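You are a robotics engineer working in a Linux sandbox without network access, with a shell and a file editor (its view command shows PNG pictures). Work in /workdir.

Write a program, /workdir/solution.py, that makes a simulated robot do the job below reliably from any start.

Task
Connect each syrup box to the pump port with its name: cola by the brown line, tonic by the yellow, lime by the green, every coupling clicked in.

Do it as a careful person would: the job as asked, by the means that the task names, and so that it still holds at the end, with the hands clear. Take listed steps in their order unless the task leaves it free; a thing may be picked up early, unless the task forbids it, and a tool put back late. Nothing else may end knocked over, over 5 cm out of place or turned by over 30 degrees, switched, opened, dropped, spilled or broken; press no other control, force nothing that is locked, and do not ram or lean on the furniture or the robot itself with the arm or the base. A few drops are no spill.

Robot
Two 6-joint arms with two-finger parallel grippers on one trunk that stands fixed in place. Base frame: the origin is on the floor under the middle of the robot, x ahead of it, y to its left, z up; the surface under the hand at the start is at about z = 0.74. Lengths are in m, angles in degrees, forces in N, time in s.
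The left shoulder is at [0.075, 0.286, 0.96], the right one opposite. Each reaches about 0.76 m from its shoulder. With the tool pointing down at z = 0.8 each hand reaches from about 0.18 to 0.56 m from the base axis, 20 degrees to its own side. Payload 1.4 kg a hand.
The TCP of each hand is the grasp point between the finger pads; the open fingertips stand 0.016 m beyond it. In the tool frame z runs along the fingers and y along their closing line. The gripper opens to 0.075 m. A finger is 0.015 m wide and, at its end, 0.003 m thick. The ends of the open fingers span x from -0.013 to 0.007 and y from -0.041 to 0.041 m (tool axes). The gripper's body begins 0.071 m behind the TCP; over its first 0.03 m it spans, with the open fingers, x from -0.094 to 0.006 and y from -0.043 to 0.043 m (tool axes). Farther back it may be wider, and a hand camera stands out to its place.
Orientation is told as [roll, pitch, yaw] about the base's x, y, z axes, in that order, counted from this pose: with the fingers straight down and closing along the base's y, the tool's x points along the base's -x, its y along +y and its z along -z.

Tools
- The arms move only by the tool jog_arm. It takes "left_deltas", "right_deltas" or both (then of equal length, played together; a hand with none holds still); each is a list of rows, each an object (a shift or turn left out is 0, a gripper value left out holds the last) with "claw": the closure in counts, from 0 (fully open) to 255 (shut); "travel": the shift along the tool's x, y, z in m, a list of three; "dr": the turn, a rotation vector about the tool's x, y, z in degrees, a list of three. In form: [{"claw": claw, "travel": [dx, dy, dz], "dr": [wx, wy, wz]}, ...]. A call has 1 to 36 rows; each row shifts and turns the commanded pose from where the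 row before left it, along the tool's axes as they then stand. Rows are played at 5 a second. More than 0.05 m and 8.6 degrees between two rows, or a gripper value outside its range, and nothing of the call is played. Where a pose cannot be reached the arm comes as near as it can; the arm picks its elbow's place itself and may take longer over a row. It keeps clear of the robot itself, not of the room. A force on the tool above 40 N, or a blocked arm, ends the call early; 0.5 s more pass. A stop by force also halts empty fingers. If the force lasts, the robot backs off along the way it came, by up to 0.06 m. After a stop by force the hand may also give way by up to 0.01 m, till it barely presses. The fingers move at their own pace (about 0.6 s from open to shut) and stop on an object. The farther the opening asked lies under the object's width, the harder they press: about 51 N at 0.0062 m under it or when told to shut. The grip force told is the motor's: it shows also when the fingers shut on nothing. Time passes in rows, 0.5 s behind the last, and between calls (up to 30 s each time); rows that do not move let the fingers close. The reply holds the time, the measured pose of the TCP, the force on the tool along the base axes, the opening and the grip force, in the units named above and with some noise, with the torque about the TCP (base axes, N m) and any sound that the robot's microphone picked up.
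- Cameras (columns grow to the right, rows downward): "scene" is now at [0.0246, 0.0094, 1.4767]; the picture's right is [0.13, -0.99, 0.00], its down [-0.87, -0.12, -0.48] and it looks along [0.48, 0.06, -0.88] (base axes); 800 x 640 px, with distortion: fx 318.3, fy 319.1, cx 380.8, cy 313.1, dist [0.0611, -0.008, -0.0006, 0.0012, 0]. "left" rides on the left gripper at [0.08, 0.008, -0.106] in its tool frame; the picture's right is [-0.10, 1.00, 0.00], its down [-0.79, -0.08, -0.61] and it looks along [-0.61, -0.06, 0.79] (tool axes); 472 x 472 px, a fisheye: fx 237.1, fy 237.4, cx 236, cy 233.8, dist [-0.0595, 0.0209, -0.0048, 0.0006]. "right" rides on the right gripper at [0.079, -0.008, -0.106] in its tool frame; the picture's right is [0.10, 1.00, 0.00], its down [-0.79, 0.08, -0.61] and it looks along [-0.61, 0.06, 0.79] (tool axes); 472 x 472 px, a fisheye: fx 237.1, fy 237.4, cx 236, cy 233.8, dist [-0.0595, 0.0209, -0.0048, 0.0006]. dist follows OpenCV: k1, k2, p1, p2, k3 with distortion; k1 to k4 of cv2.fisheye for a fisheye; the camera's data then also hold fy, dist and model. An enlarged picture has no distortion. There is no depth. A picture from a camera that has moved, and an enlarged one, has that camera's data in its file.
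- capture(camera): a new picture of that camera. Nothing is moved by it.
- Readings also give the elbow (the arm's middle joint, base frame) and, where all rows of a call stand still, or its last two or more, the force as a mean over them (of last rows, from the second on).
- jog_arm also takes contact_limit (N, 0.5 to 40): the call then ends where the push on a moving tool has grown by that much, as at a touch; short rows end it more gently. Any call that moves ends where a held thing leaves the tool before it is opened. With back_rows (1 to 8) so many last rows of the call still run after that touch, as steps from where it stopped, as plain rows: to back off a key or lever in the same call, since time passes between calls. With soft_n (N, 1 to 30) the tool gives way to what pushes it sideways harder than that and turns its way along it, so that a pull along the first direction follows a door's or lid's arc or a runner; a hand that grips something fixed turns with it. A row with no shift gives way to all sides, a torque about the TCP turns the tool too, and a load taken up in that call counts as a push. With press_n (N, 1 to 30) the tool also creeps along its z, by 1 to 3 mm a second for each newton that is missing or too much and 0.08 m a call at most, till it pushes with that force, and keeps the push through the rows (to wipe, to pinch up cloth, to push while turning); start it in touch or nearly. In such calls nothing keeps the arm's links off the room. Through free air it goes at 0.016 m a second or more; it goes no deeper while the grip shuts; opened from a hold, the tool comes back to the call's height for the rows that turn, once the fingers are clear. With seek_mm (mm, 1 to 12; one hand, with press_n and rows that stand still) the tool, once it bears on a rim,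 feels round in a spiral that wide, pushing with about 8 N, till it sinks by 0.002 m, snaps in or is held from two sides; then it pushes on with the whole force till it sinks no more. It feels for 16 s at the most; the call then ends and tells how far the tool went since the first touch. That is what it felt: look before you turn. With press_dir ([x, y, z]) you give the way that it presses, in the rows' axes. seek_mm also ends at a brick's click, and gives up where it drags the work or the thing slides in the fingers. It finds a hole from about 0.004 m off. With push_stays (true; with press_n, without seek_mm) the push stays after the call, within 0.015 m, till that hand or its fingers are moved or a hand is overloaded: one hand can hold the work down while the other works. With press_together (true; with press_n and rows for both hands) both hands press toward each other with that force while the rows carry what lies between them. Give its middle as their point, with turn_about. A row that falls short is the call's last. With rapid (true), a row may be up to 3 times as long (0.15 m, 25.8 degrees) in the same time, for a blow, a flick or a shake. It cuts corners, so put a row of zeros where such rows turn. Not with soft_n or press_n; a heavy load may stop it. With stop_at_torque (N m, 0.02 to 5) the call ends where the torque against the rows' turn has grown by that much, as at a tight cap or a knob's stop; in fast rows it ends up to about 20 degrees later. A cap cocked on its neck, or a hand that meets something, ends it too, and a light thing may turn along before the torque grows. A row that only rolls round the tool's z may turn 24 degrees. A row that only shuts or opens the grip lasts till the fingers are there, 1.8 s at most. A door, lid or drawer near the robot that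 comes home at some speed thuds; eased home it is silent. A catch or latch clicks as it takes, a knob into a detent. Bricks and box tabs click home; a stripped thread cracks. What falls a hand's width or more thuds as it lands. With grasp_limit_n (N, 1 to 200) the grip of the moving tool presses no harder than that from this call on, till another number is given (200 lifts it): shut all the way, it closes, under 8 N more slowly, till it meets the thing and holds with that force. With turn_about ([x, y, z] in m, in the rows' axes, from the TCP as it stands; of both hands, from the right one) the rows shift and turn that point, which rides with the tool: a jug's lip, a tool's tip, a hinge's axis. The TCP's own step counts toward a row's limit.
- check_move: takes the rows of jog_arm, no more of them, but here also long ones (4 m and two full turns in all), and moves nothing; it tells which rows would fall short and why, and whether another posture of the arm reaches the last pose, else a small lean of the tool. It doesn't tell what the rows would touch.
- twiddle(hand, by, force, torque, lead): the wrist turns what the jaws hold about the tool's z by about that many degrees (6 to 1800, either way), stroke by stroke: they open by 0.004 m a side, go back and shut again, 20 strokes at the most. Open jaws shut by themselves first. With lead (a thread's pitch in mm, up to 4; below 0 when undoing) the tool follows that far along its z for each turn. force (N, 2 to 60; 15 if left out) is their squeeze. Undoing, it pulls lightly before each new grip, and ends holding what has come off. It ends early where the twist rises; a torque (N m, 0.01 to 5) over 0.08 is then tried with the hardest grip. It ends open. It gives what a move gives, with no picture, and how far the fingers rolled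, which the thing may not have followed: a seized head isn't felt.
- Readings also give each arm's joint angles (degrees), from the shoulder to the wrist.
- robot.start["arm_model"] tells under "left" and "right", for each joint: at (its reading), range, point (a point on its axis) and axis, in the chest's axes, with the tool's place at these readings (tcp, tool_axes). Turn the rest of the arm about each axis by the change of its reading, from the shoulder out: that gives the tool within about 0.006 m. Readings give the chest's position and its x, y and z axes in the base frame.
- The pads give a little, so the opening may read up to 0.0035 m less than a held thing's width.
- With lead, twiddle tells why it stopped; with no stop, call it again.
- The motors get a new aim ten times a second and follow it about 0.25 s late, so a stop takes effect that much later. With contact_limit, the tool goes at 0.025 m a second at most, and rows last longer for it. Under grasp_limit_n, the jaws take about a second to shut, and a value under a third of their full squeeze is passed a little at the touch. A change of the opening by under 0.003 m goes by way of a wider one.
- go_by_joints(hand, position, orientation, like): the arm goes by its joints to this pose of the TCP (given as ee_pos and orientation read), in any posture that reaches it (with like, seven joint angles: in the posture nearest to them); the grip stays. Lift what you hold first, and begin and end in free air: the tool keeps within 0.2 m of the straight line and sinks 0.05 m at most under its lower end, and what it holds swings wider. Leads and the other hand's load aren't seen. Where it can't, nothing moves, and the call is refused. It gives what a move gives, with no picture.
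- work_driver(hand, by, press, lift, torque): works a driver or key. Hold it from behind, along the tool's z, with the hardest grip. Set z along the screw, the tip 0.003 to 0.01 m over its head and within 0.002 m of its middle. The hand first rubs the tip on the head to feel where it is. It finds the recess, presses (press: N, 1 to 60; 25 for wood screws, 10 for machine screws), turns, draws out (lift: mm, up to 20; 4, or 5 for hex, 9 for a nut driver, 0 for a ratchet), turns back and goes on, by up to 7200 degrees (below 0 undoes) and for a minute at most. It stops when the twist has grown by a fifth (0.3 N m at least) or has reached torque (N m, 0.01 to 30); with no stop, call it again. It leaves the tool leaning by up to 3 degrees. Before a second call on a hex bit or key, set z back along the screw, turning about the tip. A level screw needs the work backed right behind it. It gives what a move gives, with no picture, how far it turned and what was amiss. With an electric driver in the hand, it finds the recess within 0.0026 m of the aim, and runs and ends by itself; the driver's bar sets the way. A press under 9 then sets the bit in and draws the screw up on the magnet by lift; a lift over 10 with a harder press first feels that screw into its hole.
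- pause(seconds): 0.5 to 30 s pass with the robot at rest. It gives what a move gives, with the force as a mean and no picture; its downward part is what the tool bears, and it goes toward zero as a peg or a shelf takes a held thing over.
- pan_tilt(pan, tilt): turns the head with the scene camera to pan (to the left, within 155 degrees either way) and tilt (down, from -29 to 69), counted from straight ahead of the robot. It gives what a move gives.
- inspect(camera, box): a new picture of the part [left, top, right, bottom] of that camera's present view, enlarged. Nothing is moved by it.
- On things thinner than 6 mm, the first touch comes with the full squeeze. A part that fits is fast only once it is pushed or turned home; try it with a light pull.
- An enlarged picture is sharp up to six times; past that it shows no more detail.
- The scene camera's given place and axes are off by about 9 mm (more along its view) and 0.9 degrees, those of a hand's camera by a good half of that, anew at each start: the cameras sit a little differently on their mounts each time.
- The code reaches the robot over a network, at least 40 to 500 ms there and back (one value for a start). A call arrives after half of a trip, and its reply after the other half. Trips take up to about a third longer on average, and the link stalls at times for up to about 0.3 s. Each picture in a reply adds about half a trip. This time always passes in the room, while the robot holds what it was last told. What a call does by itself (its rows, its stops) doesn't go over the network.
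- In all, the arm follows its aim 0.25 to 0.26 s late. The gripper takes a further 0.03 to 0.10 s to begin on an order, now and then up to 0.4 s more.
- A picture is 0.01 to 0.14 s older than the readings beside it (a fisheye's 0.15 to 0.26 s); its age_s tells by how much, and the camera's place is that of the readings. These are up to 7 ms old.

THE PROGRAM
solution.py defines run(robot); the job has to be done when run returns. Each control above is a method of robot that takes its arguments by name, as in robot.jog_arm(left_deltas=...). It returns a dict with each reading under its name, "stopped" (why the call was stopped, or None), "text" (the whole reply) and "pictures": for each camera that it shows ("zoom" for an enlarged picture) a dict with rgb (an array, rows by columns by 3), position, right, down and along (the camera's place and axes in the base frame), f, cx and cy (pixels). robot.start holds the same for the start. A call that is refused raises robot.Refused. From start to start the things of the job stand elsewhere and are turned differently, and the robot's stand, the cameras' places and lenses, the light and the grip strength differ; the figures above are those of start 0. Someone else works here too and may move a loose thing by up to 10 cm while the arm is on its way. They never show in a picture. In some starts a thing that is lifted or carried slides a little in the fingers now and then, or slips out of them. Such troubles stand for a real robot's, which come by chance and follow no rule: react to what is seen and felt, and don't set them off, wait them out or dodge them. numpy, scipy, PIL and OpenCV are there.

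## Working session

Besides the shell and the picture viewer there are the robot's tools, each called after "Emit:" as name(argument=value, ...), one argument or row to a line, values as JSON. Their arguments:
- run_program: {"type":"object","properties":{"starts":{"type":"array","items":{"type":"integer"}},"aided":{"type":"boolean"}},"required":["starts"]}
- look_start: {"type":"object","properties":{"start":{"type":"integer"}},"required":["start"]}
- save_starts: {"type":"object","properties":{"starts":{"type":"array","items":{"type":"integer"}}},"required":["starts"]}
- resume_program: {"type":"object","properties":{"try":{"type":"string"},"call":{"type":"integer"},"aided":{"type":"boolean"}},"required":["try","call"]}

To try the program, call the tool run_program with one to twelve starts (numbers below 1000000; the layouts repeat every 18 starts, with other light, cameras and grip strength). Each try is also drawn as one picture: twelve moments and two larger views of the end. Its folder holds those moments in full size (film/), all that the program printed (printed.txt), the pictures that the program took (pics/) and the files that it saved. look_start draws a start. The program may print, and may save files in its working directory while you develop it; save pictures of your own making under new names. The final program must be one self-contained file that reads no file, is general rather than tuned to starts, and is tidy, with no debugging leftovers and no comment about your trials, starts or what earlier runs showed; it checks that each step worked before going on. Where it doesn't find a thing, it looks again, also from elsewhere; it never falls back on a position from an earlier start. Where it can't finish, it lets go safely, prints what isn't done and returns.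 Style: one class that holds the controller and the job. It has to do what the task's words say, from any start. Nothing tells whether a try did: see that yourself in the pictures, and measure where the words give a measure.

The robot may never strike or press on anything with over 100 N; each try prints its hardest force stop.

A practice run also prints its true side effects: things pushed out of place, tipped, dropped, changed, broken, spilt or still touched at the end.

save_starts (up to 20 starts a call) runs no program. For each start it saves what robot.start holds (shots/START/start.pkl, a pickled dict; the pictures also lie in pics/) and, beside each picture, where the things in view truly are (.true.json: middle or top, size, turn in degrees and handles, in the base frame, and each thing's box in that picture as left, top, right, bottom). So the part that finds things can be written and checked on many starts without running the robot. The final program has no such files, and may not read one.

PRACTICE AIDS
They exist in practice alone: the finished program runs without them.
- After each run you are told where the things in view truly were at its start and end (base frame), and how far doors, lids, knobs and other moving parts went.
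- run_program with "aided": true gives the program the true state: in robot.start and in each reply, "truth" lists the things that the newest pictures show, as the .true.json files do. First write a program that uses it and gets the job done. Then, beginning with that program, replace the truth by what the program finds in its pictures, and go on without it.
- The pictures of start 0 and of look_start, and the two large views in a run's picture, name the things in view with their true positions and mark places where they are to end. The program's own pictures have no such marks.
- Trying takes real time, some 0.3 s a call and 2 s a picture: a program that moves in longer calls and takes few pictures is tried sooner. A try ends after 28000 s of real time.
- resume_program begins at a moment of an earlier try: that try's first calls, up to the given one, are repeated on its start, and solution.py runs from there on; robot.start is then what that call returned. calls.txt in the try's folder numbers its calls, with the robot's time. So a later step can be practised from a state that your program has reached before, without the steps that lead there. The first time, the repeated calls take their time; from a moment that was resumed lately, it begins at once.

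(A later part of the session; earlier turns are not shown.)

```bash
cd /workdir && cat src/d_job.py
```

```text
# ---------------------------------------------------------------- the job

class Setback(Exception):
    """A step did not work, so the coupling has to be tried afresh."""


class LineFitter:
    """Controls the arms and connects the lines, one coupling at a time."""

    HEAD_POSES = ((5, 60), (-20, 64), (30, 64), (5, 45))
    PARKING = {"left": (0.27, 0.46, 0.99), "right": (0.27, -0.42, 0.99)}
    READY = {"left": (0.31, 0.2, 0.9), "right": (0.31, -0.2, 0.9)}
    CARRY_HEIGHT = 0.87
    TRIES = 5

    def __init__(self, robot):
        self.robot, self.reply = robot, robot.start
        self.arms = {hand: self.describe_arm(hand) for hand in HANDS}
        self.arm = self.arms["left"]
        self.head, self.head_picture = None, None
        self.ports, self.plugged = {}, set()
        self.overview, self.lines = None, {}
        self.lying, self.held = None, None

    def describe_arm(self, hand):
        start = self.robot.start
        tool = pose(start[hand + "_ee_pos"], turn(*start[hand + "_orientation"]) @ FINGERS_DOWN)
        chain, lens = arm_chain(start, hand), start["pictures"][hand]
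        seed = solve_joints(chain, tool_pose(self.READY[hand], 20), np.radians(start[hand + "_joint angles"])[JOINTS])
        return SimpleNamespace(hand=hand, chain=chain, seed=seed, aim=tool, lens=lens, lags=np.radians(FRICTION_LAGS),
                               mount=inverse(tool) @ camera_pose(lens), mount_error=None, shift=np.zeros(3))

    # ------------------------------------------------------------ moving the arm at work

    def tool(self):
        return pose(self.reply[self.arm.hand + "_ee_pos"], turn(*self.reply[self.arm.hand + "_orientation"]) @ FINGERS_DOWN)

    def width(self):
        return self.reply[self.arm.hand + "_width"]

    def joints(self, goal):
        joints = solve_joints(self.arm.chain, goal, self.arm.seed)
        if joints is None:
            raise Setback("a pose was out of reach")
        return joints

    def command(self, joints):
        """The tool's pose at joint angles, kept inside their ranges."""
        low, high = self.arm.chain.limits.T
        return forward(self.arm.chain, np.clip(joints, low + 0.035, high - 0.035))[0]

    def play(self, poses, width=None, step=0.04, rest=1):
        """Commands the poses in turn, and the opening if one is given. Tells whether a snap was heard."""
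        arm, path = self.arm, [self.arm.aim]
        for start, goal in itertools.pairwise([arm.aim, *poses]):
            way = offset(start, goal)
            count = int(np.ceil(max(np.linalg.norm(way[:3]) / step, np.degrees(np.linalg.norm(way[3:])) / 7.5, 1)))
            path += [self.command(self.joints(nudged(start, way * (k + 1) / count))) for k in range(count)]
        rows, arm.aim, snapped = rows_along(path + rest * path[-1:]), path[-1], False
        if width is not None:
            rows[0]["claw"] = int(round(255 * (1 - width / FULL_OPENING)))
        for first in range(0, len(rows), 36):
            self.reply = self.robot.jog_arm(**{arm.hand + "_deltas": rows[first:first + 36]})
            snapped = snapped or "snap" in self.reply["text"]
            if self.reply["stopped"] or "out of reach" in self.reply["text"]:
                arm.aim = self.tool()
                if snapped:
                    break
                raise Setback(self.reply["stopped"] or "a pose was out of reach")
        return snapped

    def lag(self, change):
        """How far each joint's command has to lead it, for a change of its angle."""
        backward, onward = self.arm.lags
        return (backward + onward + np.clip(change / np.radians(0.3), -1, 1) * (onward - backward)) / 2

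    def reach(self, goal, via=(), width=None, step=0.012):
        """Brings the tool itself to goal, allowing for the joints' friction and sag, and learns these anew."""
        before, wanted = self.joints(via[-1] if via else self.tool()), self.joints(goal)
        self.play([*via, self.command(wanted + self.lag(wanted - before))], width, step, rest=1)
        after = self.joints(self.tool())
        lead, moved = self.joints(self.arm.aim) - after, np.abs(after - before) > np.radians(2.5 if via else 0.8)
        surprise = lead - np.where(moved, self.lag(after - before), np.clip(lead, *self.arm.lags))
        onward = np.where(moved, after > before, surprise > 0)
        self.arm.lags += np.clip(surprise, -0.025, 0.025) * np.where([~onward, onward], 0.7, 0.35)

    def park(self):
        """Lifts the hand clear and takes it out of the head camera's way."""
        tool, parking = self.tool(), tool_pose(self.PARKING[self.arm.hand])
        if tool[2, 3] < 0.89:
            with contextlib.suppress(Setback):
                self.play([pose([min(0.0, 0.4 - tool[0, 3]) / 2, 0, 0.92 - tool[2, 3]]) @ self.arm.aim], rest=0)
        like = np.insert(np.degrees(self.joints(parking)), 2, 0).tolist()
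        self.reply = self.robot.go_by_joints(hand=self.arm.hand, position=parking[:3, 3].tolist(), orientation=[0, 0, 0], like=like)
        self.arm.aim = self.tool() if self.reply["stopped"] else parking

    # ------------------------------------------------------------ looking

    def look_down(self, head, x_range, y_range):
        """An enlarged picture of a part of the table, taken with the head at a pan and tilt."""
        if head != self.head:
            self.reply = self.robot.pan_tilt(pan=head[0], tilt=head[1])
            self.head, self.head_picture = head, self.robot.capture(camera="scene")["pictures"]["scene"]
        picture = self.head_picture
        corners = apply(inverse(camera_pose(picture)), list(itertools.product(x_range, y_range, (TABLE, TABLE + 0.06))))
        pixels = np.clip(project(picture, corners), 0, picture["rgb"].shape[1::-1])
        return self.robot.inspect(camera="scene", box=[int(v) for v in (*pixels.min(axis=0), *pixels.max(axis=0))])["pictures"]["zoom"]

    def look_ahead(self, point, half_size):
        """An enlarged picture from the hand around a point of the tool's frame, and the camera's pose."""
        column, row = project(self.arm.lens, apply(inverse(self.arm.mount), point))[0]
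        box = np.clip([column - half_size, row - half_size, column + half_size, row + half_size], 0, self.arm.lens["rgb"].shape[0])
        picture = self.robot.inspect(camera=self.arm.hand, box=[int(v) for v in box])["pictures"]["zoom"]
        tool, error = self.tool(), np.eye(4) if self.arm.mount_error is None else self.arm.mount_error
        return picture, tool @ inverse(error) @ inverse(tool) @ camera_pose(picture)

    def calibrate(self):
        """Learns from the open fingers where the hand's camera truly sits."""
        self.play([tool_pose(self.READY[self.arm.hand])], FULL_OPENING, rest=2)
        picture, camera = self.look_ahead(FINGER_CORNER, 85)
        expected = inverse(camera) @ self.tool()
        seen, score, found = find_fingers(picture, expected, self.width())
        if found > 0.4:
            self.arm.mount_error = inverse(expected) @ seen

    def survey(self):
        """Finds the free ports and reads their names."""
        for head in self.HEAD_POSES:
            seen = {}
            for y_range in ((-0.05, 0.48), (-0.36, 0.14)):
                for fit, kind, name, port in find_ports(self.look_down(head, (0.42, 0.68), y_range)):
                    if fit > seen.get((kind, name), (0.7,))[0]:
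                        seen[kind, name] = (fit, port)
            self.ports.update({key: port for key, (_, port) in seen.items() if key not in self.plugged})
            if len(self.plugged | set(seen)) == len(BODIES) * len(LINES):
                break
        for kind in BODIES:
            row = [key for key in self.ports if key[0] == kind]
            if len(row) > 1:
                self.ports.update(zip(row, lined_up([self.ports[key] for key in row])))

    def solids(self):
        return [solid for key, port in self.ports.items() for solid in port_solids(key[0], port, key in self.plugged)]

    def partner(self, key):
        return next(kind for kind in BODIES if kind != key[0]), key[1]

    def look_over(self, head):
        self.overview = self.look_down(head, (0.17, 0.66), (-0.45, 0.55))
        self.lines = line_images(self.overview, self.solids())

    def loose_end(self, key):
        """The pose of the coupling on the table that belongs in a port."""
        port, partner = self.ports[key], self.ports[self.partner(key)]
        wanted = 1 if self.partner(key) in self.plugged else 2

        def detour(coupling):
            return np.linalg.norm((coupling - port)[:2, 3]) - np.linalg.norm((coupling - partner)[:2, 3])

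        for head, least in zip(self.HEAD_POSES, (0.65, 0.6, 0.45, 0.3)):
            self.look_over(head)
            ends = [end for score, end in find_couplings(self.overview, self.lines[LINES[key[1]]]) if score > least][:wanted]
            if len(ends) == wanted or ends and detour(ends[0]) < 0:
                return min(ends, key=detour)
        raise Setback("the coupling was not to be seen")

    # ------------------------------------------------------------ taking up and laying down

    def margin(self, arm, goal, rise=0.0):
        """By how many degrees all joints stay inside their ranges at a pose of the tool, and so much above it."""
        margins = []
        for height in {0.0, rise}:
            joints = solve_joints(arm.chain, pose([0, 0, height]) @ goal, arm.seed)
            if joints is None:
                return -180
            margins += [joints - arm.chain.limits[:, 0], arm.chain.limits[:, 1] - joints]
        return np.degrees(np.min(margins))

    def clutter(self, points, colours=LINES.values()):
        """The share of the points at which a line lies."""
        return np.max([values_at(self.overview, self.lines[colour], points) for colour in colours], axis=0).mean()

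    def passable(self, arm, tool):
        """Whether an arm gets down to a pose, with some room to spare, without meeting the robot itself."""
        path = [arm.aim] + [pose([-0.012, 0, height]) @ tool for height in (0.12, 0.06, 0)]
        return "short by" not in self.robot.check_move(**{arm.hand + "_deltas": rows_along(path)})["text"]

    def choose_grip(self, coupling, port):
        """The arm and grip to take a coupling with; its plugs tells whether it will do for the port."""
        solids, choices = self.solids(), []
        for style in itertools.product((30, 22, 15, 0), (0, 8, -8, 15, -15), SKEWS, (0, 180), (0.008, 0.004)):
            grip = make_grip(style[0], style[1], style[2] + style[3], style[4])
            cost = grip.cost + 20 * (not grip.plugs) + 20 * self.clutter(apply(coupling, grip.swept))
            choices += [(cost + 5 * abs(port[1, 3] - self.READY[hand][1]), hand, grip) for hand in HANDS]
        for _, hand, grip in sorted(choices, key=lambda choice: choice[0]):
            arm, tool, seated = self.arms[hand], coupling @ grip.tool, port @ pose([-BODY_LENGTH / 2, 0, 0]) @ inverse(grip.held)
            if clearance(apply(tool, hand_points(grip.width)), solids) > 0.003 and self.margin(arm, tool, 0.125) > 6 \
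                    and (not grip.plugs or self.margin(arm, seated, 0.03) > 12) and self.passable(arm, tool):
                return arm, grip
        raise Setback("the coupling lay out of reach")

    def locate(self, colour, coupling, window):
        """Sees from the hand where exactly a coupling lies."""
        half_size = 50 + 1000 * window
        picture, camera = self.look_ahead(apply(inverse(self.tool()), coupling[:3, 3]), half_size)
        seen, score, found = find_lying_coupling(picture, colour, inverse(camera) @ coupling, window)
        if score < 0.28 or found < 0.3:
            raise Setback("the coupling was not where it had been seen")
        return camera @ seen

    def pick(self, colour, coupling, grip):
        """Takes a coupling from the table."""
        if self.arm.mount_error is None:
            self.calibrate()
        self.reach(pose([0, 0, 0.06]) @ coupling @ grip.tool, [pose([0, 0, 0.12]) @ coupling @ grip.tool], grip.width, step=0.04)
        seen = self.locate(colour, coupling, 0.035)
        self.arm.shift = np.clip((seen - coupling)[:3, 3], -0.015, 0.015)
        for height in (0.024, 0, 0, 0):
            self.reach(pose([0, 0, height]) @ seen @ grip.tool)
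            seen = self.locate(colour, seen, 0.008)
            miss = apply(inverse(seen) @ self.tool(), FINGER_CORNER) - apply(grip.tool, FINGER_CORNER)
            if (np.abs(miss) < [0.003, 0.003, 0.0015]).all():
                break
        else:
            if (np.abs(miss) > [0.006, 0.006, 0.004]).any():
                raise Setback("the fingers did not get round the coupling")
        self.play([], 0, rest=6)
        self.lying, self.held = seen, grip.held @ pose(-miss * [1, 0, 1])
        if not 0.0145 < self.width() < 0.0185:
            raise Setback("the fingers did not hold the coupling squarely")

    def lift(self):
        """The poses that raise the held coupling, first drawing it out from under whatever is over it."""
        coupling = self.tool() @ self.held
        over = apply(pose(-self.arm.shift) @ coupling, list(itertools.product((0, 0.016, NOSE_TIP), (-0.009, 0.009), (0.02, 0.04))))
        back = -0.025 * coupling[:3, 0] * [1, 1, 0] * (clearance(over, self.solids()) < 0.008)
        rise = self.CARRY_HEIGHT - coupling[2, 3]
        return [pose(back + [0, 0, height]) @ self.arm.aim for height in (min(rise, 0.008), rise)]

    def lay(self, coupling):
        """Puts the held coupling down at a pose."""
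        tool = coupling @ inverse(self.held)
        self.reach(pose([0, 0, 0.001]) @ tool, self.lift() + [pose([0, 0, self.CARRY_HEIGHT - coupling[2, 3]]) @ tool], step=0.025)
        self.let_go()

    def let_go(self):
        self.held = None
        with contextlib.suppress(Setback):
            self.play([], max(self.width(), BODY_WIDTH) + 0.012, rest=3)
            self.play([pose([0, 0, 0.04]) @ self.arm.aim @ pose([0, 0, -0.02])], step=0.02, rest=0)

    def better_place(self, key):
        """A free place, in reach, at which the held coupling would point more nearly at its port."""
        port, solids = self.ports[key], self.solids()
        side = np.sign(self.ports[self.partner(key)][1, 3] - port[1, 3])
        away = (90 - side * (heading(self.lying) - heading(port))) % 360 - 90
        others = [colour for name, colour in LINES.items() if name != key[1]]
        outline = np.array(list(itertools.product(np.arange(-0.03, 0.031, 0.005), np.arange(-0.02, 0.021, 0.005), [0])))
        target, places = apply(port, [-0.13, 0, 0]), []
        for angle, x, y in itertools.product(np.linspace(np.clip(away, -45, 45), away, 5), *2 * [np.arange(-0.08, 0.081, 0.02)]):
            place = pose(self.lying[:3, 3] + [x, y, 0], turn(yaw=heading(port) - side * angle))
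            unshifted = pose(-self.arm.shift) @ place
            cost = abs(angle) / 10 + 10 * np.linalg.norm((place[:3, 3] - target)[:2]) + 5 * np.hypot(x, y)
            places.append((cost + 20 * self.clutter(apply(unshifted, outline), others), place, unshifted))
        for _, place, unshifted in sorted(places, key=lambda choice: choice[0]):
            points = np.vstack([apply(unshifted @ inverse(self.held), hand_points(0.03)), apply(unshifted, outline)])
            if clearance(points, solids) > 0.02 and self.margin(self.arm, place @ inverse(self.held), 0.125) > 3:
                return place
        return self.lying

    # ------------------------------------------------------------ plugging in

    def before(self, port, gap, rise=0.0):
        """The tool's pose that holds the coupling's nose at a gap in front of a port."""
        return port @ pose([-gap - NOSE_TIP, 0, rise]) @ inverse(self.held)

    def depth(self, port):
        """How far the held coupling's nose is inside a port."""
        return apply(inverse(port) @ self.tool() @ self.held, [NOSE_TIP, 0, 0])[0]

    def see_held(self, colour):
        """Sees how the coupling lies in the fingers. Gives the picture and the camera's pose."""
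        picture, camera = self.look_ahead(FINGER_CORNER - [0.012, 0, 0], 45)
        for window in (0.004, 0.01):
            seen, score, found = find_held_coupling(picture, colour, inverse(camera) @ self.tool() @ self.held, window)
            if score > 0.35 and found > 0.45:
                self.held = inverse(self.tool()) @ camera @ seen
                return picture, camera
        raise Setback("the coupling was not to be seen in the fingers")

    def unhidden(self, picture, camera):
        tool = inverse(camera) @ self.tool()
        return clear_of_hand(picture, tool @ pose([0, self.held[1, 3], 0]), BODY_WIDTH, tool @ self.held)

    def see_station(self, key, port):
        """The pose of a port, from all that the hand sees of it and its neighbours, or None."""
        places = np.array([apply(inverse(self.ports[key]), other[:3, 3])[1] for (kind, _), other in self.ports.items() if kind == key[0]])
        if key[0] == "pump":
            places = np.round(places / 0.08) * 0.08
        picture, camera = self.look_ahead(apply(inverse(self.tool()), apply(port, [0, places.mean() / 2, 0])), 110)
        seen, hole, found, score = find_station(picture, key[0], places, inverse(camera) @ port, self.unhidden(picture, camera))
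        return camera @ seen if hole > 0.55 and found > 0.45 else None

    def find_port(self, key):
        """Carries the coupling to its port and looks down at that from beside it."""
        port, via = pose(self.arm.shift) @ self.ports[key], self.lift()
        side = np.sign(self.lying[1, 3] - self.ports[self.partner(key)][1, 3])
        for aside in (0.035, -0.035, 0.06):
            lookout = self.before(port @ pose([0, side * aside, 0]), 0.025, self.CARRY_HEIGHT - port[2, 3])
            if self.margin(self.arm, lookout) > 5:
                self.reach(lookout, via, step=0.035)
                seen, via = self.see_station(key, port), []
                if seen is not None:
                    return seen
        raise Setback("the port was not where it had been seen")

    def line_up(self, key, port):
        """Brings the nose close in front of a port, and gives the port's pose as seen from there."""
        for gap in (0.024, 0.036, 0.024, 0.036):
            self.reach(self.before(port, gap, -0.002), step=0.018)
            picture, camera = self.see_held(LINES[key[1]])
            seen, score, found = find_hole(picture, inverse(camera) @ port, 0.008, self.unhidden(picture, camera))
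            if score > 0.5 and found > 0.5:
                port = camera @ seen
                error = offset(self.before(port, gap, -0.002), self.tool())
                if np.linalg.norm(error[:3]) < 0.01 and np.linalg.norm(error[3:]) < np.radians(5):
                    return port
        raise Setback("the hole was not to be seen")

    def bear(self, port, forces, step, depth=None):
        """Pushes the coupling into a port with each of the forces in turn. Tells whether it snapped in."""
        depth = self.depth(port) if depth is None else depth
        joints = self.joints(self.before(port, -depth))
        onward = self.joints(self.before(port, -depth - 0.01)) - joints
        tool, jacobian = forward(self.arm.chain, joints)
        lever = apply(tool @ self.held, [NOSE_TIP, 0, 0]) - tool[:3, 3]
        give = jacobian.T @ np.r_[port[:3, 0], np.cross(lever, port[:3, 0])] / STIFFNESS
        return self.play([self.command(joints + self.lag(onward * np.sign(force)) + force * give) for force in forces], step=step)

    def draw_out(self, port):
        """Pulls lightly at the coupling. Tells whether it came out."""
        for force in (0, -3, -6, -9):
            self.bear(port, [force], 0.02)
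            if self.depth(port) < 0:
                return True
        return False

    def push_home(self, port):
        """Enters the hole and pushes, leaning a little each way if need be. Tells whether the coupling snapped in."""
        self.reach(self.before(port, -0.002), step=0.008)
        if self.bear(port, (1, 2, 3, 4, 5, 6, 7, 8), 0.012):
            return True
        for pitch, yaw in ((0, 0), (0, 0), (0, 3), (0, -3), (3, 0), (-3, 0)):
            if self.depth(port) < 0.003:
                break
            forces = (10, 13, 16, 19, 22, 24, 24, 18, 12, 6)
            if self.bear(port @ pose(rotation=turn(0, pitch, yaw)), forces, 0.045, self.depth(port) + 0.005):
                return True
        return False

    def holds(self, port):
        """Whether the coupling withstands a light pull."""
        seated = self.depth(port)
        self.bear(port, (2, 0, -3, -6), 0.03)
        return self.depth(port) > seated - 0.014

    def plug(self, key):
        """Pushes the held coupling into its port till it clicks and holds."""
        port = self.find_port(key)
        for _ in range(3):
            port = self.line_up(key, port)
            if self.push_home(port) and self.holds(port):
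                self.bear(port, [0], 0.03)
                self.plugged.add(key)
                slide = pose([max(self.depth(port) - NOSE_LENGTH, 0), 0, 0])
                self.ports.update({other: self.ports[other] @ slide for other in self.ports if other == key or other[0] == key[0] == "pump"})
                return self.let_go()
            if not self.draw_out(port):
                raise Setback("the coupling stuck")
        raise Setback("the coupling did not click in")

    # ------------------------------------------------------------ the whole job

    def attempt(self, key):
        coupling = self.loose_end(key)
        self.arm, grip = self.choose_grip(coupling, self.ports[key])
        self.pick(LINES[key[1]], coupling, grip)
        if grip.plugs:
            self.plug(key)
        else:
            self.lay(self.better_place(key))

    def clear_away(self):
        """Puts down what the hand still holds and parks it."""
        if self.held is not None and self.width() > 0.005 and (self.tool() @ self.held)[2, 3] > self.lying[2, 3] + 0.015:
            with contextlib.suppress(Setback):
                self.lay(self.lying)
        if self.held is not None:
            self.let_go()
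        self.park()

    def connect(self, key):
        for _ in range(self.TRIES):
            try:
                self.attempt(key)
            except Setback as setback:
                print(f"{key[1]} {key[0]}: {setback}")
            self.clear_away()
            if key in self.plugged:
                return

    def order(self):
        return sorted((key for key in self.ports if self.partner(key) in self.ports),
                      key=lambda key: (key[0] == "box", abs(self.ports[key][1, 3] - np.mean([p[1, 3] for (k, _), p in self.ports.items() if k != key[0]]))))

    def run(self):
        for self.arm in self.arms.values():
            self.play([tool_pose(self.PARKING[self.arm.hand])], rest=0)
        self.survey()
        for key in self.order():
            self.connect(key)
        for kind, name in itertools.product(BODIES, LINES):
            if (kind, name) not in self.plugged:
                print(f"Not done: the {LINES[name]} line is not connected to the {name} {kind} port.")


def run(robot):
    LineFitter(robot).run()
```

```bash
cd /workdir && cat src/b_vis.py src/c_scene.py src/e_dev.py
```

```text
# ---------------------------------------------------------------- picture processing

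def log_image(rgb, blur=1.0):
    return np.log(cv2.GaussianBlur(rgb.astype(np.float32), (0, 0), blur) + 10)


def sample(image, pixels):
    """Bilinear values at an array of pixels of shape (rows, columns, 2)."""
    return cv2.remap(image, np.float32(pixels), None, cv2.INTER_LINEAR, borderMode=cv2.BORDER_REPLICATE)


def tints(rgb, blur=1.0):
    """For each line colour, how strongly each pixel has it, from 0 (like the table) to 1."""
    logs = log_image(rgb, blur)
    red, yellow = logs[..., 0] - logs[..., 1], logs[..., 1] - logs[..., 2]
    wood = (logs[..., 0] > np.percentile(logs[..., 0], 50)) & (yellow > 0.1) & (yellow < 0.65) & (red > -0.05)
    wood_red, wood_yellow = (np.median(red[wood]), np.median(yellow[wood])) if wood.any() else (0.15, 0.3)
    red, yellow = red - wood_red, yellow - wood_yellow
    return {"green": np.clip(np.minimum((-red - 0.1) / 0.35, (yellow + 0.2) / 0.2), 0, 1),
            "brown": np.clip((red - 0.5 * np.maximum(yellow, 0) - 0.02) / 0.2, 0, 1),
            "yellow": np.clip(np.minimum((yellow - np.abs(red) - 0.15) / 0.35, (red + 0.25) / 0.1), 0, 1)}


def edge_maps(rgb, blur, bins=8):
    """The strength, from 0 to 1, of edges across each of several directions."""
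    down, right = np.gradient(log_image(rgb, blur) - log_image(rgb, 3 * blur), axis=(0, 1))
    maps = []
    for angle in np.arange(bins) * np.pi / bins:
        across = np.linalg.norm(right * np.cos(angle) + down * np.sin(angle), axis=2)
        along = np.linalg.norm(down * np.cos(angle) - right * np.sin(angle), axis=2)
        strength = np.maximum(across - along, 0).astype(np.float32) * blur
        maps.append(strength / (strength + 0.06))
    return maps


def pixel_normals(picture, frame, points, tangents):
    """Pixels of a model's edge points, and the directions across the edges there."""
    pixels = project(picture, apply(frame, points))
    along = project(picture, apply(frame, points + 1e-4 * tangents)) - pixels
    along /= np.maximum(np.linalg.norm(along, axis=1, keepdims=True), 1e-12)
    return pixels, np.c_[along[:, 1], -along[:, 0]]


def shifted_views(image, pixels, reach, stride):
    """For each pixel, the image's values over a square grid of shifts."""
    shifts = np.arange(-reach, reach + 1, stride)
    columns = np.clip(np.rint(pixels[:, :1]).astype(int) + shifts, 0, image.shape[1] - 1)
    rows = np.clip(np.rint(pixels[:, 1:]).astype(int) + shifts, 0, image.shape[0] - 1)
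    return image[rows[:, :, None], columns[:, None, :]]


def slid(picture, frame, shift):
    """The frame moved at its depth so that its picture shifts by so many pixels."""
    return pose(np.r_[np.asarray(shift) * frame[2, 3] / picture["f"], 0]) @ frame


def deeper(frame, distance):
    """The frame moved away from the camera along its line of sight."""
    return pose(distance * frame[:3, 3] / np.linalg.norm(frame[:3, 3])) @ frame


def match_edges(picture, model, guesses, window, tint=None, tinted=None):
    """Of the guessed poses, each slid about by up to window, the one whose edges fit best, and how well.

    With tint, a pose counts for more where that picture is bright at the model's tinted points.
    """
    scale = picture["f"] / guesses[0][2, 3]
    reach, stride = int(window * scale), max(1, int(round(0.0004 * scale)))
    maps = edge_maps(picture["rgb"], max(1.2, 0.0003 * scale))
    edges = model(inverse(guesses[0])[:3, 3])
    best = (guesses[0], -1.0)
    for guess in guesses:
        pixels, normals = pixel_normals(picture, guess, *edges)
        bins = np.rint(np.arctan2(normals[:, 1], normals[:, 0]) * len(maps) / np.pi).astype(int) % len(maps)
        score = sum(shifted_views(maps[k], pixels[bins == k], reach, stride).sum(axis=0) for k in set(bins)) / len(bins)
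        if tint is not None:
            score *= 0.4 + 0.6 * shifted_views(tint, project(picture, apply(guess, tinted)), reach, stride).mean(axis=0)
        row, column = np.unravel_index(score.argmax(), score.shape)
        if score[row, column] > best[1]:
            best = (slid(picture, guess, stride * np.array([column, row]) - reach), score[row, column])
    return best


def nearest_edges(image, pixels, normals, reach):
    """How far along each normal the best edge lies, and its strength."""
    steps = np.arange(-reach - 1, reach + 1.1, 0.5)
    lines = pixels[:, None] + steps[:, None] * normals[:, None]
    along = normals[:, None, ::-1] * [1, -1]
    profiles = np.mean([sample(image, lines + side * along) for side in (-1.5, 0, 1.5)], axis=0)
    strength = np.linalg.norm(profiles[:, 2:] - profiles[:, :-2], axis=2)
    peaks = (strength[:, 1:-1] >= strength[:, :-2]) & (strength[:, 1:-1] >= strength[:, 2:])
    merit = peaks * np.sqrt(strength[:, 1:-1]) * np.exp(-0.5 * (steps[2:-2] / reach) ** 2)
    best, index = merit.argmax(axis=1), np.arange(len(pixels))
    before, peak, after = (strength[index, best + k] for k in range(3))
    fine = 0.25 * (before - after) / np.minimum(before - 2 * peak + after, -1e-9)
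    height, width = image.shape[:2]
    inside = ((pixels > 3) & (pixels < [width - 4, height - 4])).all(axis=1) & peaks.any(axis=1)
    return steps[best + 2] + np.clip(fine, -0.5, 0.5), np.where(inside, peak, 0)


def fit_edges(picture, model, frame, expected, spread, reaches, clear=None):
    """Fits a model's edges to a picture. Gives its pose in the camera's frame and the share of edges found.

    model(eye) lists the edge points and tangents that show from eye; spread tells how far each of the six
    coordinates may stray from the expected pose; clear marks the pixels that nothing else hides.
    """
    image = np.sqrt(cv2.GaussianBlur(picture["rgb"].astype(np.float32), (0, 0), 0.8))
    for reach in reaches:
        points, tangents = model(inverse(frame)[:3, 3])
        if clear is not None:
            shown = cv2.remap(clear, np.float32([project(picture, apply(frame, points))]), None, cv2.INTER_NEAREST)[0] > 0
            points, tangents = points[shown], tangents[shown]
        if len(points) < 8:
            return frame, 0.0
        pixels, normals = pixel_normals(picture, frame, points, tangents)
        distance, strength = nearest_edges(image, pixels, normals, reach)
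        targets, trust = pixels + distance[:, None] * normals, np.clip((strength - 0.05) / 0.25, 0, 1)

        def misses(step):
            return np.sum((project(picture, apply(nudged(frame, step), points)) - targets) * normals, axis=1)

        slopes = np.transpose([(misses(1e-6 * unit) + distance) / 1e-6 for unit in np.eye(6)])
        step, drift = np.zeros(6), offset(expected, frame)
        for _ in range(6):
            weights = 0.3 * trust / (1 + ((slopes @ step - distance) / (0.3 * reach)) ** 2)
            step = np.linalg.solve(slopes.T @ (slopes * weights[:, None]) + np.diag(spread ** -2.0),
                                   slopes.T @ (weights * distance) - drift / spread ** 2)
        found = np.mean(trust * (np.abs(misses(step)) < 1.2))
        frame = nudged(frame, step)
    return frame, found


def spread(millimetres, degrees):
    return np.r_[np.ones(3) * millimetres / 1000, np.radians(np.ones(3) * degrees)]


def along_segment(start, end, count):
    fractions = (np.arange(count)[:, None] + 0.75) / (count + 0.5)
    span = np.subtract(end, start)
    return start + fractions * span, np.tile(span / np.linalg.norm(span), (count, 1))


def joined(edges):
    points, tangents = zip(*edges)
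    return np.vstack(points), np.vstack(tangents)


# ---------------------------------------------------------------- the coupling, seen from a hand

def coupling_edges(eye):
    """The edges of the bevelled eight-sided body that show from eye."""
    half, radius = BODY_LENGTH / 2, BODY_WIDTH / 2
    profile = np.array([(-half, 0), (-half, radius - REAR_BEVEL), (REAR_BEVEL - half, radius),
                        (half - FRONT_BEVEL, radius), (half, radius - FRONT_BEVEL), (half, 0)])

    def vertex(ring, side):
        angle, reach = (side - 0.5) * np.pi / 4, profile[ring, 1] / np.cos(np.pi / 8)
        return np.array([profile[ring, 0], reach * np.sin(angle), reach * np.cos(angle)])

    def shows(band, side):
        (run, rise), angle = profile[band + 1] - profile[band], side * np.pi / 4
        return (eye - vertex(band, side)) @ [-rise, run * np.sin(angle), run * np.cos(angle)] > 0

    edges = []
    for side in range(8):
        if shows(2, side) or shows(2, side - 1):
            edges.append(along_segment(vertex(2, side), vertex(3, side), 8))
        for ring in range(1, 5):
            if side != 4 and (shows(ring - 1, side) or shows(ring, side)):
                edges.append(along_segment(vertex(ring, side), vertex(ring, side + 1), 5))
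    return joined(edges)


def match_coupling(picture, colour, guesses, window):
    angles = np.radians([-90, -60, -30, 0, 30, 60, 90])
    rear_face = 0.0068 * np.c_[np.zeros(7), np.sin(angles), np.cos(angles)] - [BODY_LENGTH / 2, 0, 0]
    return match_edges(picture, coupling_edges, guesses, window, tints(picture["rgb"], 1.5)[colour], rear_face)


def find_lying_coupling(picture, colour, expected, window):
    """The pose, in the camera's frame, of a coupling on the table near the expected one, or None."""
    wide = window > 0.01
    guesses = [deeper(expected @ pose(rotation=turn(yaw=yaw)), depth)
               for yaw in ((0, -7, 7, -14, 14) if wide else (0, -5, 5))
               for depth in ((0, -0.012, 0.012, -0.024, 0.024) if wide else (0, -0.005, 0.005))]
    frame, score = match_coupling(picture, colour, guesses, window)
    frame, found = fit_edges(picture, coupling_edges, frame, frame, spread(10, [3, 3, 6]), (5, 4, 3, 2, 2))
    return frame, score, found


def find_held_coupling(picture, colour, expected, window):
    """The pose, in the camera's frame, of a coupling between the fingers, or None."""
    guesses = [deeper(expected @ pose(rotation=turn(pitch=pitch)), depth)
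               for pitch in (range(-9, 10, 3) if window < 0.008 else range(-28, 29, 4)) for depth in (0, -0.8 * window, 0.8 * window)]
    frame, score = match_coupling(picture, colour, guesses, window)
    frame, found = fit_edges(picture, coupling_edges, frame, frame, spread(5, [2, 4, 2]), (5, 4, 3, 2, 2))
    return frame, score, found


# ---------------------------------------------------------------- the fingers, seen from their hand

def finger_edges(width):
    """The outline of both fingertips in the tool's frame."""
    edges = []
    for side in (1, -1):
        (tip, tip_front, tip_outer), (knee, knee_front, knee_outer) = finger_sections(width, side)[:2]
        edges += [along_segment(tip, tip_outer, 6), along_segment(tip, tip_front, 6),
                  along_segment(tip_front, knee_front, 10), along_segment(tip_outer, (tip_outer + 2 * knee_outer) / 3, 10)]
    return joined(edges)


def find_fingers(picture, expected, width):
    """The pose of the tool in its camera's frame, and the share of the fingers' outline found."""
    guesses = [deeper(expected, depth) for depth in np.arange(-0.012, 0.0121, 0.002)]
    frame, score = match_edges(picture, lambda eye: finger_edges(width), guesses, 0.008)
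    frame, found = fit_edges(picture, lambda eye: finger_edges(width), frame, frame, spread(5, 0.3), (4, 3, 2, 2))
    return frame, score, found


def finger_sections(width, side):
    """For each cut across a finger: its inner back corner, inner front corner and outer back corner."""
    return np.array([[(FINGER_CORNER[0], side * width / 2, z), (front, side * width / 2, z),
                      (FINGER_CORNER[0], side * (width / 2 + thickness), z)] for z, front, thickness in FINGER_CUTS])


def clear_of_hand(picture, tool, width, held=None):
    """Marks the pixels that neither the gripper nor the coupling in it hides; poses are in the camera's frame."""
    parts = [apply(tool, list(itertools.product((0.007, -0.09), (-0.045, 0.045), (-0.06, -0.075))))]
    for side in (1, -1):
        sections = finger_sections(width, side)
        parts += [apply(tool, sections[k:k + 2].reshape(-1, 3)) for k in range(len(sections) - 1)]
    if held is not None:
        ring = np.array([(0, np.cos(angle), np.sin(angle)) for angle in (np.arange(8) + 0.5) * np.pi / 4])
        for back, front, radius in ((-0.05, 0, 0.006), (-BODY_LENGTH / 2, BODY_LENGTH / 2, 0.0098), (0, NOSE_TIP, 0.0047)):
            parts.append(apply(held, np.r_[radius * ring + [back, 0, 0], radius * ring + [front, 0, 0]]))
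    clear = np.pad(np.ones(np.subtract(picture["rgb"].shape[:2], 2), np.uint8), 1)
    for part in parts:
        hull = cv2.convexHull(np.int32(np.clip(project(picture, part), -9999, 9999)))
        cv2.fillConvexPoly(clear, hull, 0)
        cv2.polylines(clear, [hull], True, 0, int(0.012 * picture["f"]) + 1)
    return clear


# ---------------------------------------------------------------- ports

def face_view(picture, frame, image, half_size, pitch):
    """The image as it would look head-on in the plane x = 0 of a frame, with the y and z of each pixel."""
    y, z = np.meshgrid(*(np.arange(half, -half, -pitch) for half in half_size))
    pixels = project(picture, apply(frame, np.c_[np.zeros(y.size), y.ravel(), z.ravel()])).reshape(*y.shape, 2)
    return cv2.remap(image, np.float32(pixels), None, cv2.INTER_LINEAR), y, z


def hole_scores(picture, frame, half_size, clear=None):
    """How much each place in a frame's plane x = 0 looks like a dark hole in a white block, with its y and z."""
    pitch = 0.0008
    whiteness = log_image(picture["rgb"])[..., 2]
    shown = np.ones_like(whiteness) if clear is None else clear.astype(np.float32)
    view, y, z = face_view(picture, frame, np.dstack([shown, shown * whiteness, shown * whiteness ** 2]), half_size, pitch)
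    radius = np.hypot(*np.mgrid[-14:15, -14:15]) * pitch
    parts = []
    for area in (radius < 0.7 * HOLE_RADIUS, (radius > 1.3 * HOLE_RADIUS) & (radius < 0.011)):
        share, first, second = cv2.split(cv2.filter2D(view, -1, np.float32(area) / area.sum(), borderType=cv2.BORDER_CONSTANT))
        mean = first / np.maximum(share, 1e-6)
        parts.append((share, mean, np.sqrt(np.maximum(second / np.maximum(share, 1e-6) - mean ** 2, 0))))
    (hole_share, hole, hole_noise), (ring_share, ring, ring_noise) = parts
    score = (ring - hole) / (np.abs(ring - hole) + 2 * hole_noise + 2 * ring_noise + 0.2)
    return score * np.clip(hole_share / 0.6, 0, 1) * np.clip(ring_share / 0.45, 0, 1), y, z


def hole_edges(centre=0.0, count=36):
    angles = np.arange(count) * 2 * np.pi / count
    sine, cosine, zero = np.sin(angles), np.cos(angles), np.zeros(count)
    return np.c_[zero, centre + HOLE_RADIUS * cosine, HOLE_RADIUS * sine], np.c_[zero, -sine, cosine]


def find_hole(picture, expected, window, clear):
    """The pose, in the camera's frame, of a port near the expected one, and how sure that is."""
    best = (expected, -1.0)
    for depth in np.array([0, -0.5, 0.5, -1, 1]) * min(window, 0.016):
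< truncated lines 280-291 >
..., whose holes lie at the given places along y, and of the wall behind them."""
    body, block, edges = BODIES[kind], BLOCK_WIDTH / 2, []
    for y in places:
        edges += [hole_edges(y, 16), along_segment((0.001, y - 0.01, -block), (0.001, y + 0.01, -block), 8)]
        edges += [along_segment((0.001, side, -0.01), (0.001, side, 0.01), 8) for side in (y - block, y + block)]
        edges += [along_segment((BLOCK_DEPTH, y - half, z), (BLOCK_DEPTH, y + half, z), 24) for z, half in body.level_edges]
    sides = np.r_[places - body.half_width, places + body.half_width] if kind == "box" else (places.min() - 0.042, places.max() + 0.042)
    edges += [along_segment((BLOCK_DEPTH, side, -0.035), (BLOCK_DEPTH, side, 0.03), 12) for side in sides]
    return joined(edges)


def find_station(picture, kind, places, expected, clear):
    """The pose, in the camera's frame, of the port at place 0 in a row of ports, and how sure that is."""
    scores, y, z = hole_scores(picture, expected, (np.abs(places).max() + 0.05, 0.045), clear)
    misses = np.abs(y[..., None] - places)
    index = (scores * (misses.min(axis=2) < 0.035) / (1 + np.abs(y))).argmax()
    anchor = pose([0, places[misses.argmin(axis=2).flat[index]], 0])
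    hole, edges = expected @ pose([0, y.flat[index], z.flat[index]]), station_edges(kind, places)
    maps, fits = np.array(edge_maps(picture["rgb"], 1.8)), []

    def score(guess):
        pixels, normals = pixel_normals(picture, guess, *edges)
        columns, rows = np.clip(np.rint(pixels).astype(int), 0, np.subtract(clear.shape[::-1], 1)).T
        bins = np.rint(np.arctan2(normals[:, 1], normals[:, 0]) * len(maps) / np.pi).astype(int) % len(maps)
        return np.mean(np.where(clear[rows, columns], maps[bins, rows, columns], 0.15))

    for yaw in range(-9, 10, 3):
        guess = max((deeper(hole, depth) @ pose(rotation=turn(roll, 0, yaw)) @ inverse(anchor)
                     for roll in np.arange(-6, 6.1, 1) for depth in np.arange(-0.03, 0.031, 0.004)), key=score)
        prior = pose(guess[:3, 3], expected[:3, :3])
        frame, found = fit_edges(picture, lambda eye: edges, guess, prior, spread(15, [4, 2, 3]), (4, 4, 3, 2, 2), clear)
        fits.append((frame, scores.flat[index], found, score(frame)))
    return max(fits, key=lambda fit: fit[3])


# ---------------------------------------------------------------- the table, seen from above

def peaks(score, size, least):
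    return np.nonzero((score == ndimage.maximum_filter(score, size)) & (score > least))


def top_view(picture, frame, image, half_size, pitch):
    """The image as it would look from above in the plane z = 0 of a frame, x up, with the x and y of each pixel."""
    plane = inverse(camera_pose(picture)) @ frame @ pose(rotation=turn(pitch=90))
    view, y, x = face_view(picture, plane, image, half_size[::-1], pitch)
    return view, x, y


def lettering(name, width, height):
    """The name in bold capitals, filling so many pixels."""
    canvas = np.zeros((90, 400), np.uint8)
    cv2.putText(canvas, name, (10, 75), cv2.FONT_HERSHEY_SIMPLEX, 2.6, 255, 13, cv2.LINE_AA)
    left, top, columns, rows = cv2.boundingRect(canvas)
    letters = cv2.resize(canvas[top:top + rows, left:left + columns], (width, height), interpolation=cv2.INTER_AREA)
    return cv2.GaussianBlur(np.pad(np.float32(letters), 2), (0, 0), 1.0)


def read_label(picture, hole, kind):
    """For each name, how well it fits the label over a hole, and the yaw at which it fits best."""
    pitch, body = 0.001, BODIES[kind]
    grey = np.float32(picture["rgb"]).mean(axis=2)
    words = {name: [lettering(name, width, height) for width, height in body.letters] for name in LINES}
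    fits = {name: (0.0, 0.0) for name in LINES}
    for yaw in range(-24, 25, 3):
        label = pose(hole, turn(yaw=yaw)) @ pose([body.label, 0, body.top])
        view = cv2.GaussianBlur(top_view(picture, label, grey, (0.015, body.half_width - 0.003), pitch)[0], (0, 0), 1.0)
        for name in LINES:
            fit = max(np.abs(cv2.matchTemplate(view, word, cv2.TM_CCOEFF_NORMED)).max() for word in words[name])
            fits[name] = max(fits[name], (fit, yaw))
    return fits


def find_ports(picture):
    """The free ports in a picture from above, as (fit, kind, name, pose)."""
    to_camera, plane = inverse(camera_pose(picture)), pose([0.52, 0.05, TABLE + HOLE_HEIGHT])
    scores, y, z = hole_scores(picture, to_camera @ plane, (0.55, 0.2))
    index = peaks(scores, 15, 0.45)
    pixels = project(picture, apply(to_camera @ plane, np.c_[0 * y[index], y[index], z[index]]))
    ports = []
    for hole in on_level(picture, pixels, plane[2, 3]):
        fits = [(fit, kind, name, yaw) for kind in BODIES for name, (fit, yaw) in read_label(picture, hole, kind).items()]
        fit, kind, name, yaw = max(fits)
        ports.append((fit, kind, name, pose(hole, turn(yaw=yaw))))
    return ports


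def line_images(picture, solids):
    """For each colour, where the picture shows it outside the solids."""
    images = {colour: np.clip(2.5 * tint - 0.4, 0, 1) for colour, tint in tints(picture["rgb"], 0.7).items()}
    for image, (frame, low, high) in itertools.product(images.values(), solids):
        pixels = project(picture, apply(inverse(camera_pose(picture)) @ frame, list(itertools.product(*zip(low, high)))))
        cv2.fillConvexPoly(image, cv2.convexHull(np.int32(pixels)), 0)
    return images


def values_at(picture, image, points):
    """The image's values where the picture shows points of the base frame."""
    return sample(image, [project(picture, apply(inverse(camera_pose(picture)), points))])[0]


def find_couplings(picture, image):
    """The couplings that lie on the table in the image of one colour, as (score, pose), the likeliest first."""
    pitch, middle = 0.0015, pose([0.42, 0.06, TABLE + BODY_WIDTH / 2])
    tint, x, y = top_view(picture, middle, image, (0.3, 0.62), pitch)
    solid = cv2.blur(tint, (9, 9))
    solid[:32], solid[-32:], solid[:, :32], solid[:, -32:] = 0, 0, 0, 0
    rows, columns = np.nonzero((solid > 0.55) & (cv2.blur(tint, (31, 31)) < 0.6))
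    if not len(rows):
        return []
    widened, yaws = cv2.dilate(tint, np.ones((3, 3))), np.arange(0, 360, 6)

    def share(image, yaw, along, across):
        points = np.array(list(itertools.product(along, across))) / 1000 @ turn(yaw=yaw)[:2, :2].T
        down, right = np.rint(-points.T / pitch).astype(int)
        return image[rows[:, None] + down, columns[:, None] + right].mean(axis=1)

    def score(yaw):
        body, beside = share(tint, yaw, range(-14, 15, 4), (-7, -3, 0, 3, 7)), share(tint, yaw, range(-28, 25, 4), (-14, 14))
        nose, ferrule = share(tint, yaw, range(21, 42, 4), (-3, 0, 3)), share(tint, yaw, (-23, -20), (-4, 0, 4))
        hose = share(widened, yaw, range(-42, -29, 3), (-2, 2))
        return (body * (1 - beside)) ** 2 * (1 - 0.7 * nose) * (1 - 0.4 * ferrule) * (0.5 + 0.5 * hose)

    scores, best, turned = np.array([score(yaw) for yaw in yaws]), np.zeros_like(tint), np.zeros_like(tint)
    best[rows, columns], turned[rows, columns] = scores.max(axis=0), yaws[scores.argmax(axis=0)]
    best += 0.01 * cv2.GaussianBlur(tint, (0, 0), 6)
    return sorted(((best[at], pose(apply(middle, [x[at], y[at], 0]), turn(yaw=turned[at])))
                   for at in zip(*peaks(best, 21, 0.1))), key=lambda found: -found[0])


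def lined_up(ports):
    """The poses of a row of ports, turned alike so that they face across the row."""
    places = np.array([port[:3, 3] for port in ports])
    yaw = -np.degrees(np.arctan(np.polyfit(places[:, 1], places[:, 0], 1)[0]))
    return [pose(place, turn(yaw=yaw)) for place in places]


# ---------------------------------------------------------------- room for the hand

def port_solids(kind, port, plugged):
    """The body behind a port, its block and any coupling in it, each as (frame, lowest corner, highest corner)."""
    body, block = BODIES[kind], BLOCK_WIDTH / 2
    side = body.half_width + 0.004
    solids = [(port, (BLOCK_DEPTH, -side, -HOLE_HEIGHT), (BLOCK_DEPTH + BODY_DEPTH, side, body.top)),
              (port, (0, -block, -block), (BLOCK_DEPTH, block, block))]
    return solids + plugged * [(port, (-0.045, -0.012, -0.01), (0, 0.012, 0.01))]


def hand_points(width):
    """Points on the outside of the gripper and its camera, in the tool's frame."""
    fractions = np.linspace(0, 1, 6)[:, None, None, None]
    cuts = np.concatenate([finger_sections(width, side) for side in (1, -1)], axis=1)
    cuts = np.concatenate([cuts, (cuts[:, 1::3] + cuts[:, 2::3]) / 2], axis=1)
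    fingers = (cuts[:-1] * fractions + cuts[1:] * (1 - fractions)).reshape(-1, 3)
    body = itertools.product(np.linspace(-0.094, 0.006, 6), (-0.043, 0, 0.043), (-0.071, -0.1))
    camera = itertools.product((0.06, 0.105), (-0.03, 0.03), (-0.09, -0.13))
    return np.vstack([fingers, list(body), list(camera)])


def clearance(points, solids):
    local = [(apply(inverse(frame), points), low, high) for frame, low, high in solids]
    return min(np.maximum(low - inside, inside - high).max(axis=1).min() for inside, low, high in local)


def make_grip(tilt, roll, skew, play):
    """A way to take a lying coupling: the tool's pose in its frame, the opening, and how it lies in the shut hand.

    The hand leans back by tilt and sideways by roll and stands askew by skew; the closing fingers set the
    coupling straight. play is the room between it and each open finger.
    """
    across = np.radians((skew + 90) % 180 - 90)
    width = BODY_WIDTH / np.cos(across) + 0.02 * abs(np.tan(across)) + 2 * play
    corner = [-0.005 - (30 - max(tilt, 15)) * 0.00027, 0, max(-0.006, (width / 2 + 0.002) * np.sin(np.radians(abs(roll))) - 0.0075)]
    square = tool_pose(corner, tilt) @ pose(-FINGER_CORNER)
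    flip = pose(rotation=turn(yaw=skew - np.degrees(across)))
    return SimpleNamespace(tool=pose(rotation=turn(roll, 0, skew)) @ square, width=width, held=inverse(flip @ square),
                           swept=apply(pose(rotation=turn(yaw=skew)), [(x, side * y, 0) for x in (-0.006, 0, 0.006) for side in (1, -1)
                                                                       for y in np.linspace(width / 2 - play + 0.003, width / 2 + 0.006, 5)]),
                           cost=(30 - tilt) / 8 + abs(roll) / 5 + abs(np.degrees(across)) / 8 - 100 * play,
                           plugs=tilt >= 15 and abs(skew) < 90)


# ---- development logging
import pickle, time, traceback
np.set_printoptions(precision=3, suppress=True, linewidth=200)
LOG = open('log.txt', 'w'); REC = []; CUR = [None]
def log(*a): print(*a, file=LOG, flush=True)
def mm(v): return (np.asarray(v) * [1e3, 1e3, 1e3, 57.3, 57.3, 57.3][:len(v)]).round(1)
def ang(f): return Rotation.from_matrix(f[:3, :3]).as_euler('xyz', degrees=True).round(1)
def packed(a):
    if isinstance(a, dict) and 'rgb' in a: return {**a, 'rgb': cv2.imencode('.png', a['rgb'])[1], 'packed': True}
    return a
def wrap_vision(name, show, keep=lambda a: a):
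    f = globals()[name]
    def g(*a):
        t0 = time.process_time(); r = f(*a); m = CUR[0]
        REC.append(dict(fn=name, args=[packed(x) for x in keep(a)], out=r, t=m.reply['t'], key=getattr(m, 'key', None), tool=m.tool(), width=m.width(), held=m.held, hand=m.arm.hand))
        log(f'  #{len(REC)-1} {name}', show(a, r), '%.1fs' % (time.process_time() - t0)); return r
    globals()[name] = g
wrap_vision('find_fingers', lambda a, r: (mm(offset(a[1], r[0])), np.round(r[1:], 2)))
wrap_vision('find_lying_coupling', lambda a, r: (a[3], mm(offset(a[2], r[0])), np.round(r[1:], 2)))
wrap_vision('find_held_coupling', lambda a, r: (a[3], mm(offset(a[2], r[0])), np.round(r[1:], 2)))
wrap_vision('find_hole', lambda a, r: (mm(offset(a[1], r[0])[:3]), np.round(r[1:], 2)))
wrap_vision('find_station', lambda a, r: (mm(offset(a[3], r[0])), np.round(r[1:], 2)))
wrap_vision('find_ports', lambda a, r: [(round(float(f), 2), k, n, p[:2, 3].round(3).tolist()) for f, k, n, p in r if f > .55])
wrap_vision('find_couplings', lambda a, r: [(round(float(s), 2), p[:2, 3].round(3).tolist(), int(heading(p))) for s, p in r[:3]], lambda a: a[:1])
class Dev(LineFitter):
    def play(self, poses, width=None, step=0.04, rest=1):
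        try: return super().play(poses, width, step, rest)
        finally:
            extra = [l for l in self.reply['text'].split('\n') if not l.startswith(('left_', 'right_', 't:', 'chest', 'head', 'stops so')) and 'joints allow' not in l]
            if extra: log('   !', self.reply['t'], extra)
            if width == 0: log('  grip', self.width(), self.reply[self.arm.hand + '_finger_force'])
    def reach(self, goal, via=(), width=None, step=0.012):
        q0 = self.joints(self.tool()); super().reach(goal, via, width, step); q = self.joints(self.tool())
        log('    reach err', mm((self.tool() - goal)[:3, 3]), 'moved', np.degrees(q - q0).round(0), 'miss', np.degrees(self.joints(goal) - q).round(1), 't', self.reply['t'])
    def passable(self, arm, tool):
        path = [arm.aim] + [pose([-0.012, 0, height]) @ tool for height in (0.12, 0.06, 0)]
        r = super().passable(arm, tool)
        if not r or not getattr(self, 'told', 0): self.told = 1; log('   check', r, self.robot.check_move(**{arm.hand + "_deltas": rows_along(path)})["text"][:300].replace('\n', ' | '))
        return r
    def order(self):
        k = 'AUHT'[int(self.robot.start['pictures']['scene']['f'] * 10) % 4]
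        text = dict(A='pC pL pT bL bT bC', U='pC pL bL bT pT bC', H='pC pL bL pT bT bC', T='pC bL bT bC pL pT')[k]; print('order', k); log('order', k)
        return [({'p': 'pump', 'b': 'box'}[w[0]], {n[0]: n for n in LINES}[w[1]]) for w in text.split()]
    def bear(self, port, forces, step, depth=None):
        r = super().bear(port, forces, step, depth); c = inverse(port) @ self.tool() @ self.held
        log('    bear', max(forces, key=abs), 'tip', mm(apply(c, [NOSE_TIP, 0, 0])), ang(c), 'SNAP' * r); return r
    def choose_grip(self, coupling, port):
        t0 = time.process_time(); arm, g = super().choose_grip(coupling, port)
        log('  grip choice', arm.hand, 'rpy', ang(g.tool @ pose(rotation=FINGERS_DOWN)), 'w %.3f' % g.width, g.plugs, 'clutter %.2f' % self.clutter(apply(coupling, g.swept)), 'margin %.0f' % self.margin(arm, coupling @ g.tool), '%.1fs' % (time.process_time() - t0)); return arm, g
    def attempt(self, key):
        self.key = key; log('==', key, 't', self.reply['t']); self.count = getattr(self, 'count', 0) + 1
        try: super().attempt(key)
        except Setback as e: log('  SETBACK', e, 't', self.reply['t']); raise
    def lay(self, c): log('  lay', c[:3, 3], heading(c)); super().lay(c)
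def run(robot):
    m = CUR[0] = Dev(robot)
    try: m.run()
    except Exception: log(traceback.format_exc()); print(traceback.format_exc()[-600:])
    finally: pickle.dump(REC, open('rec.pkl', 'wb')); print('attempts', getattr(m, 'count', 0), 'plugged', len(m.plugged), 't', m.reply['t'])
```

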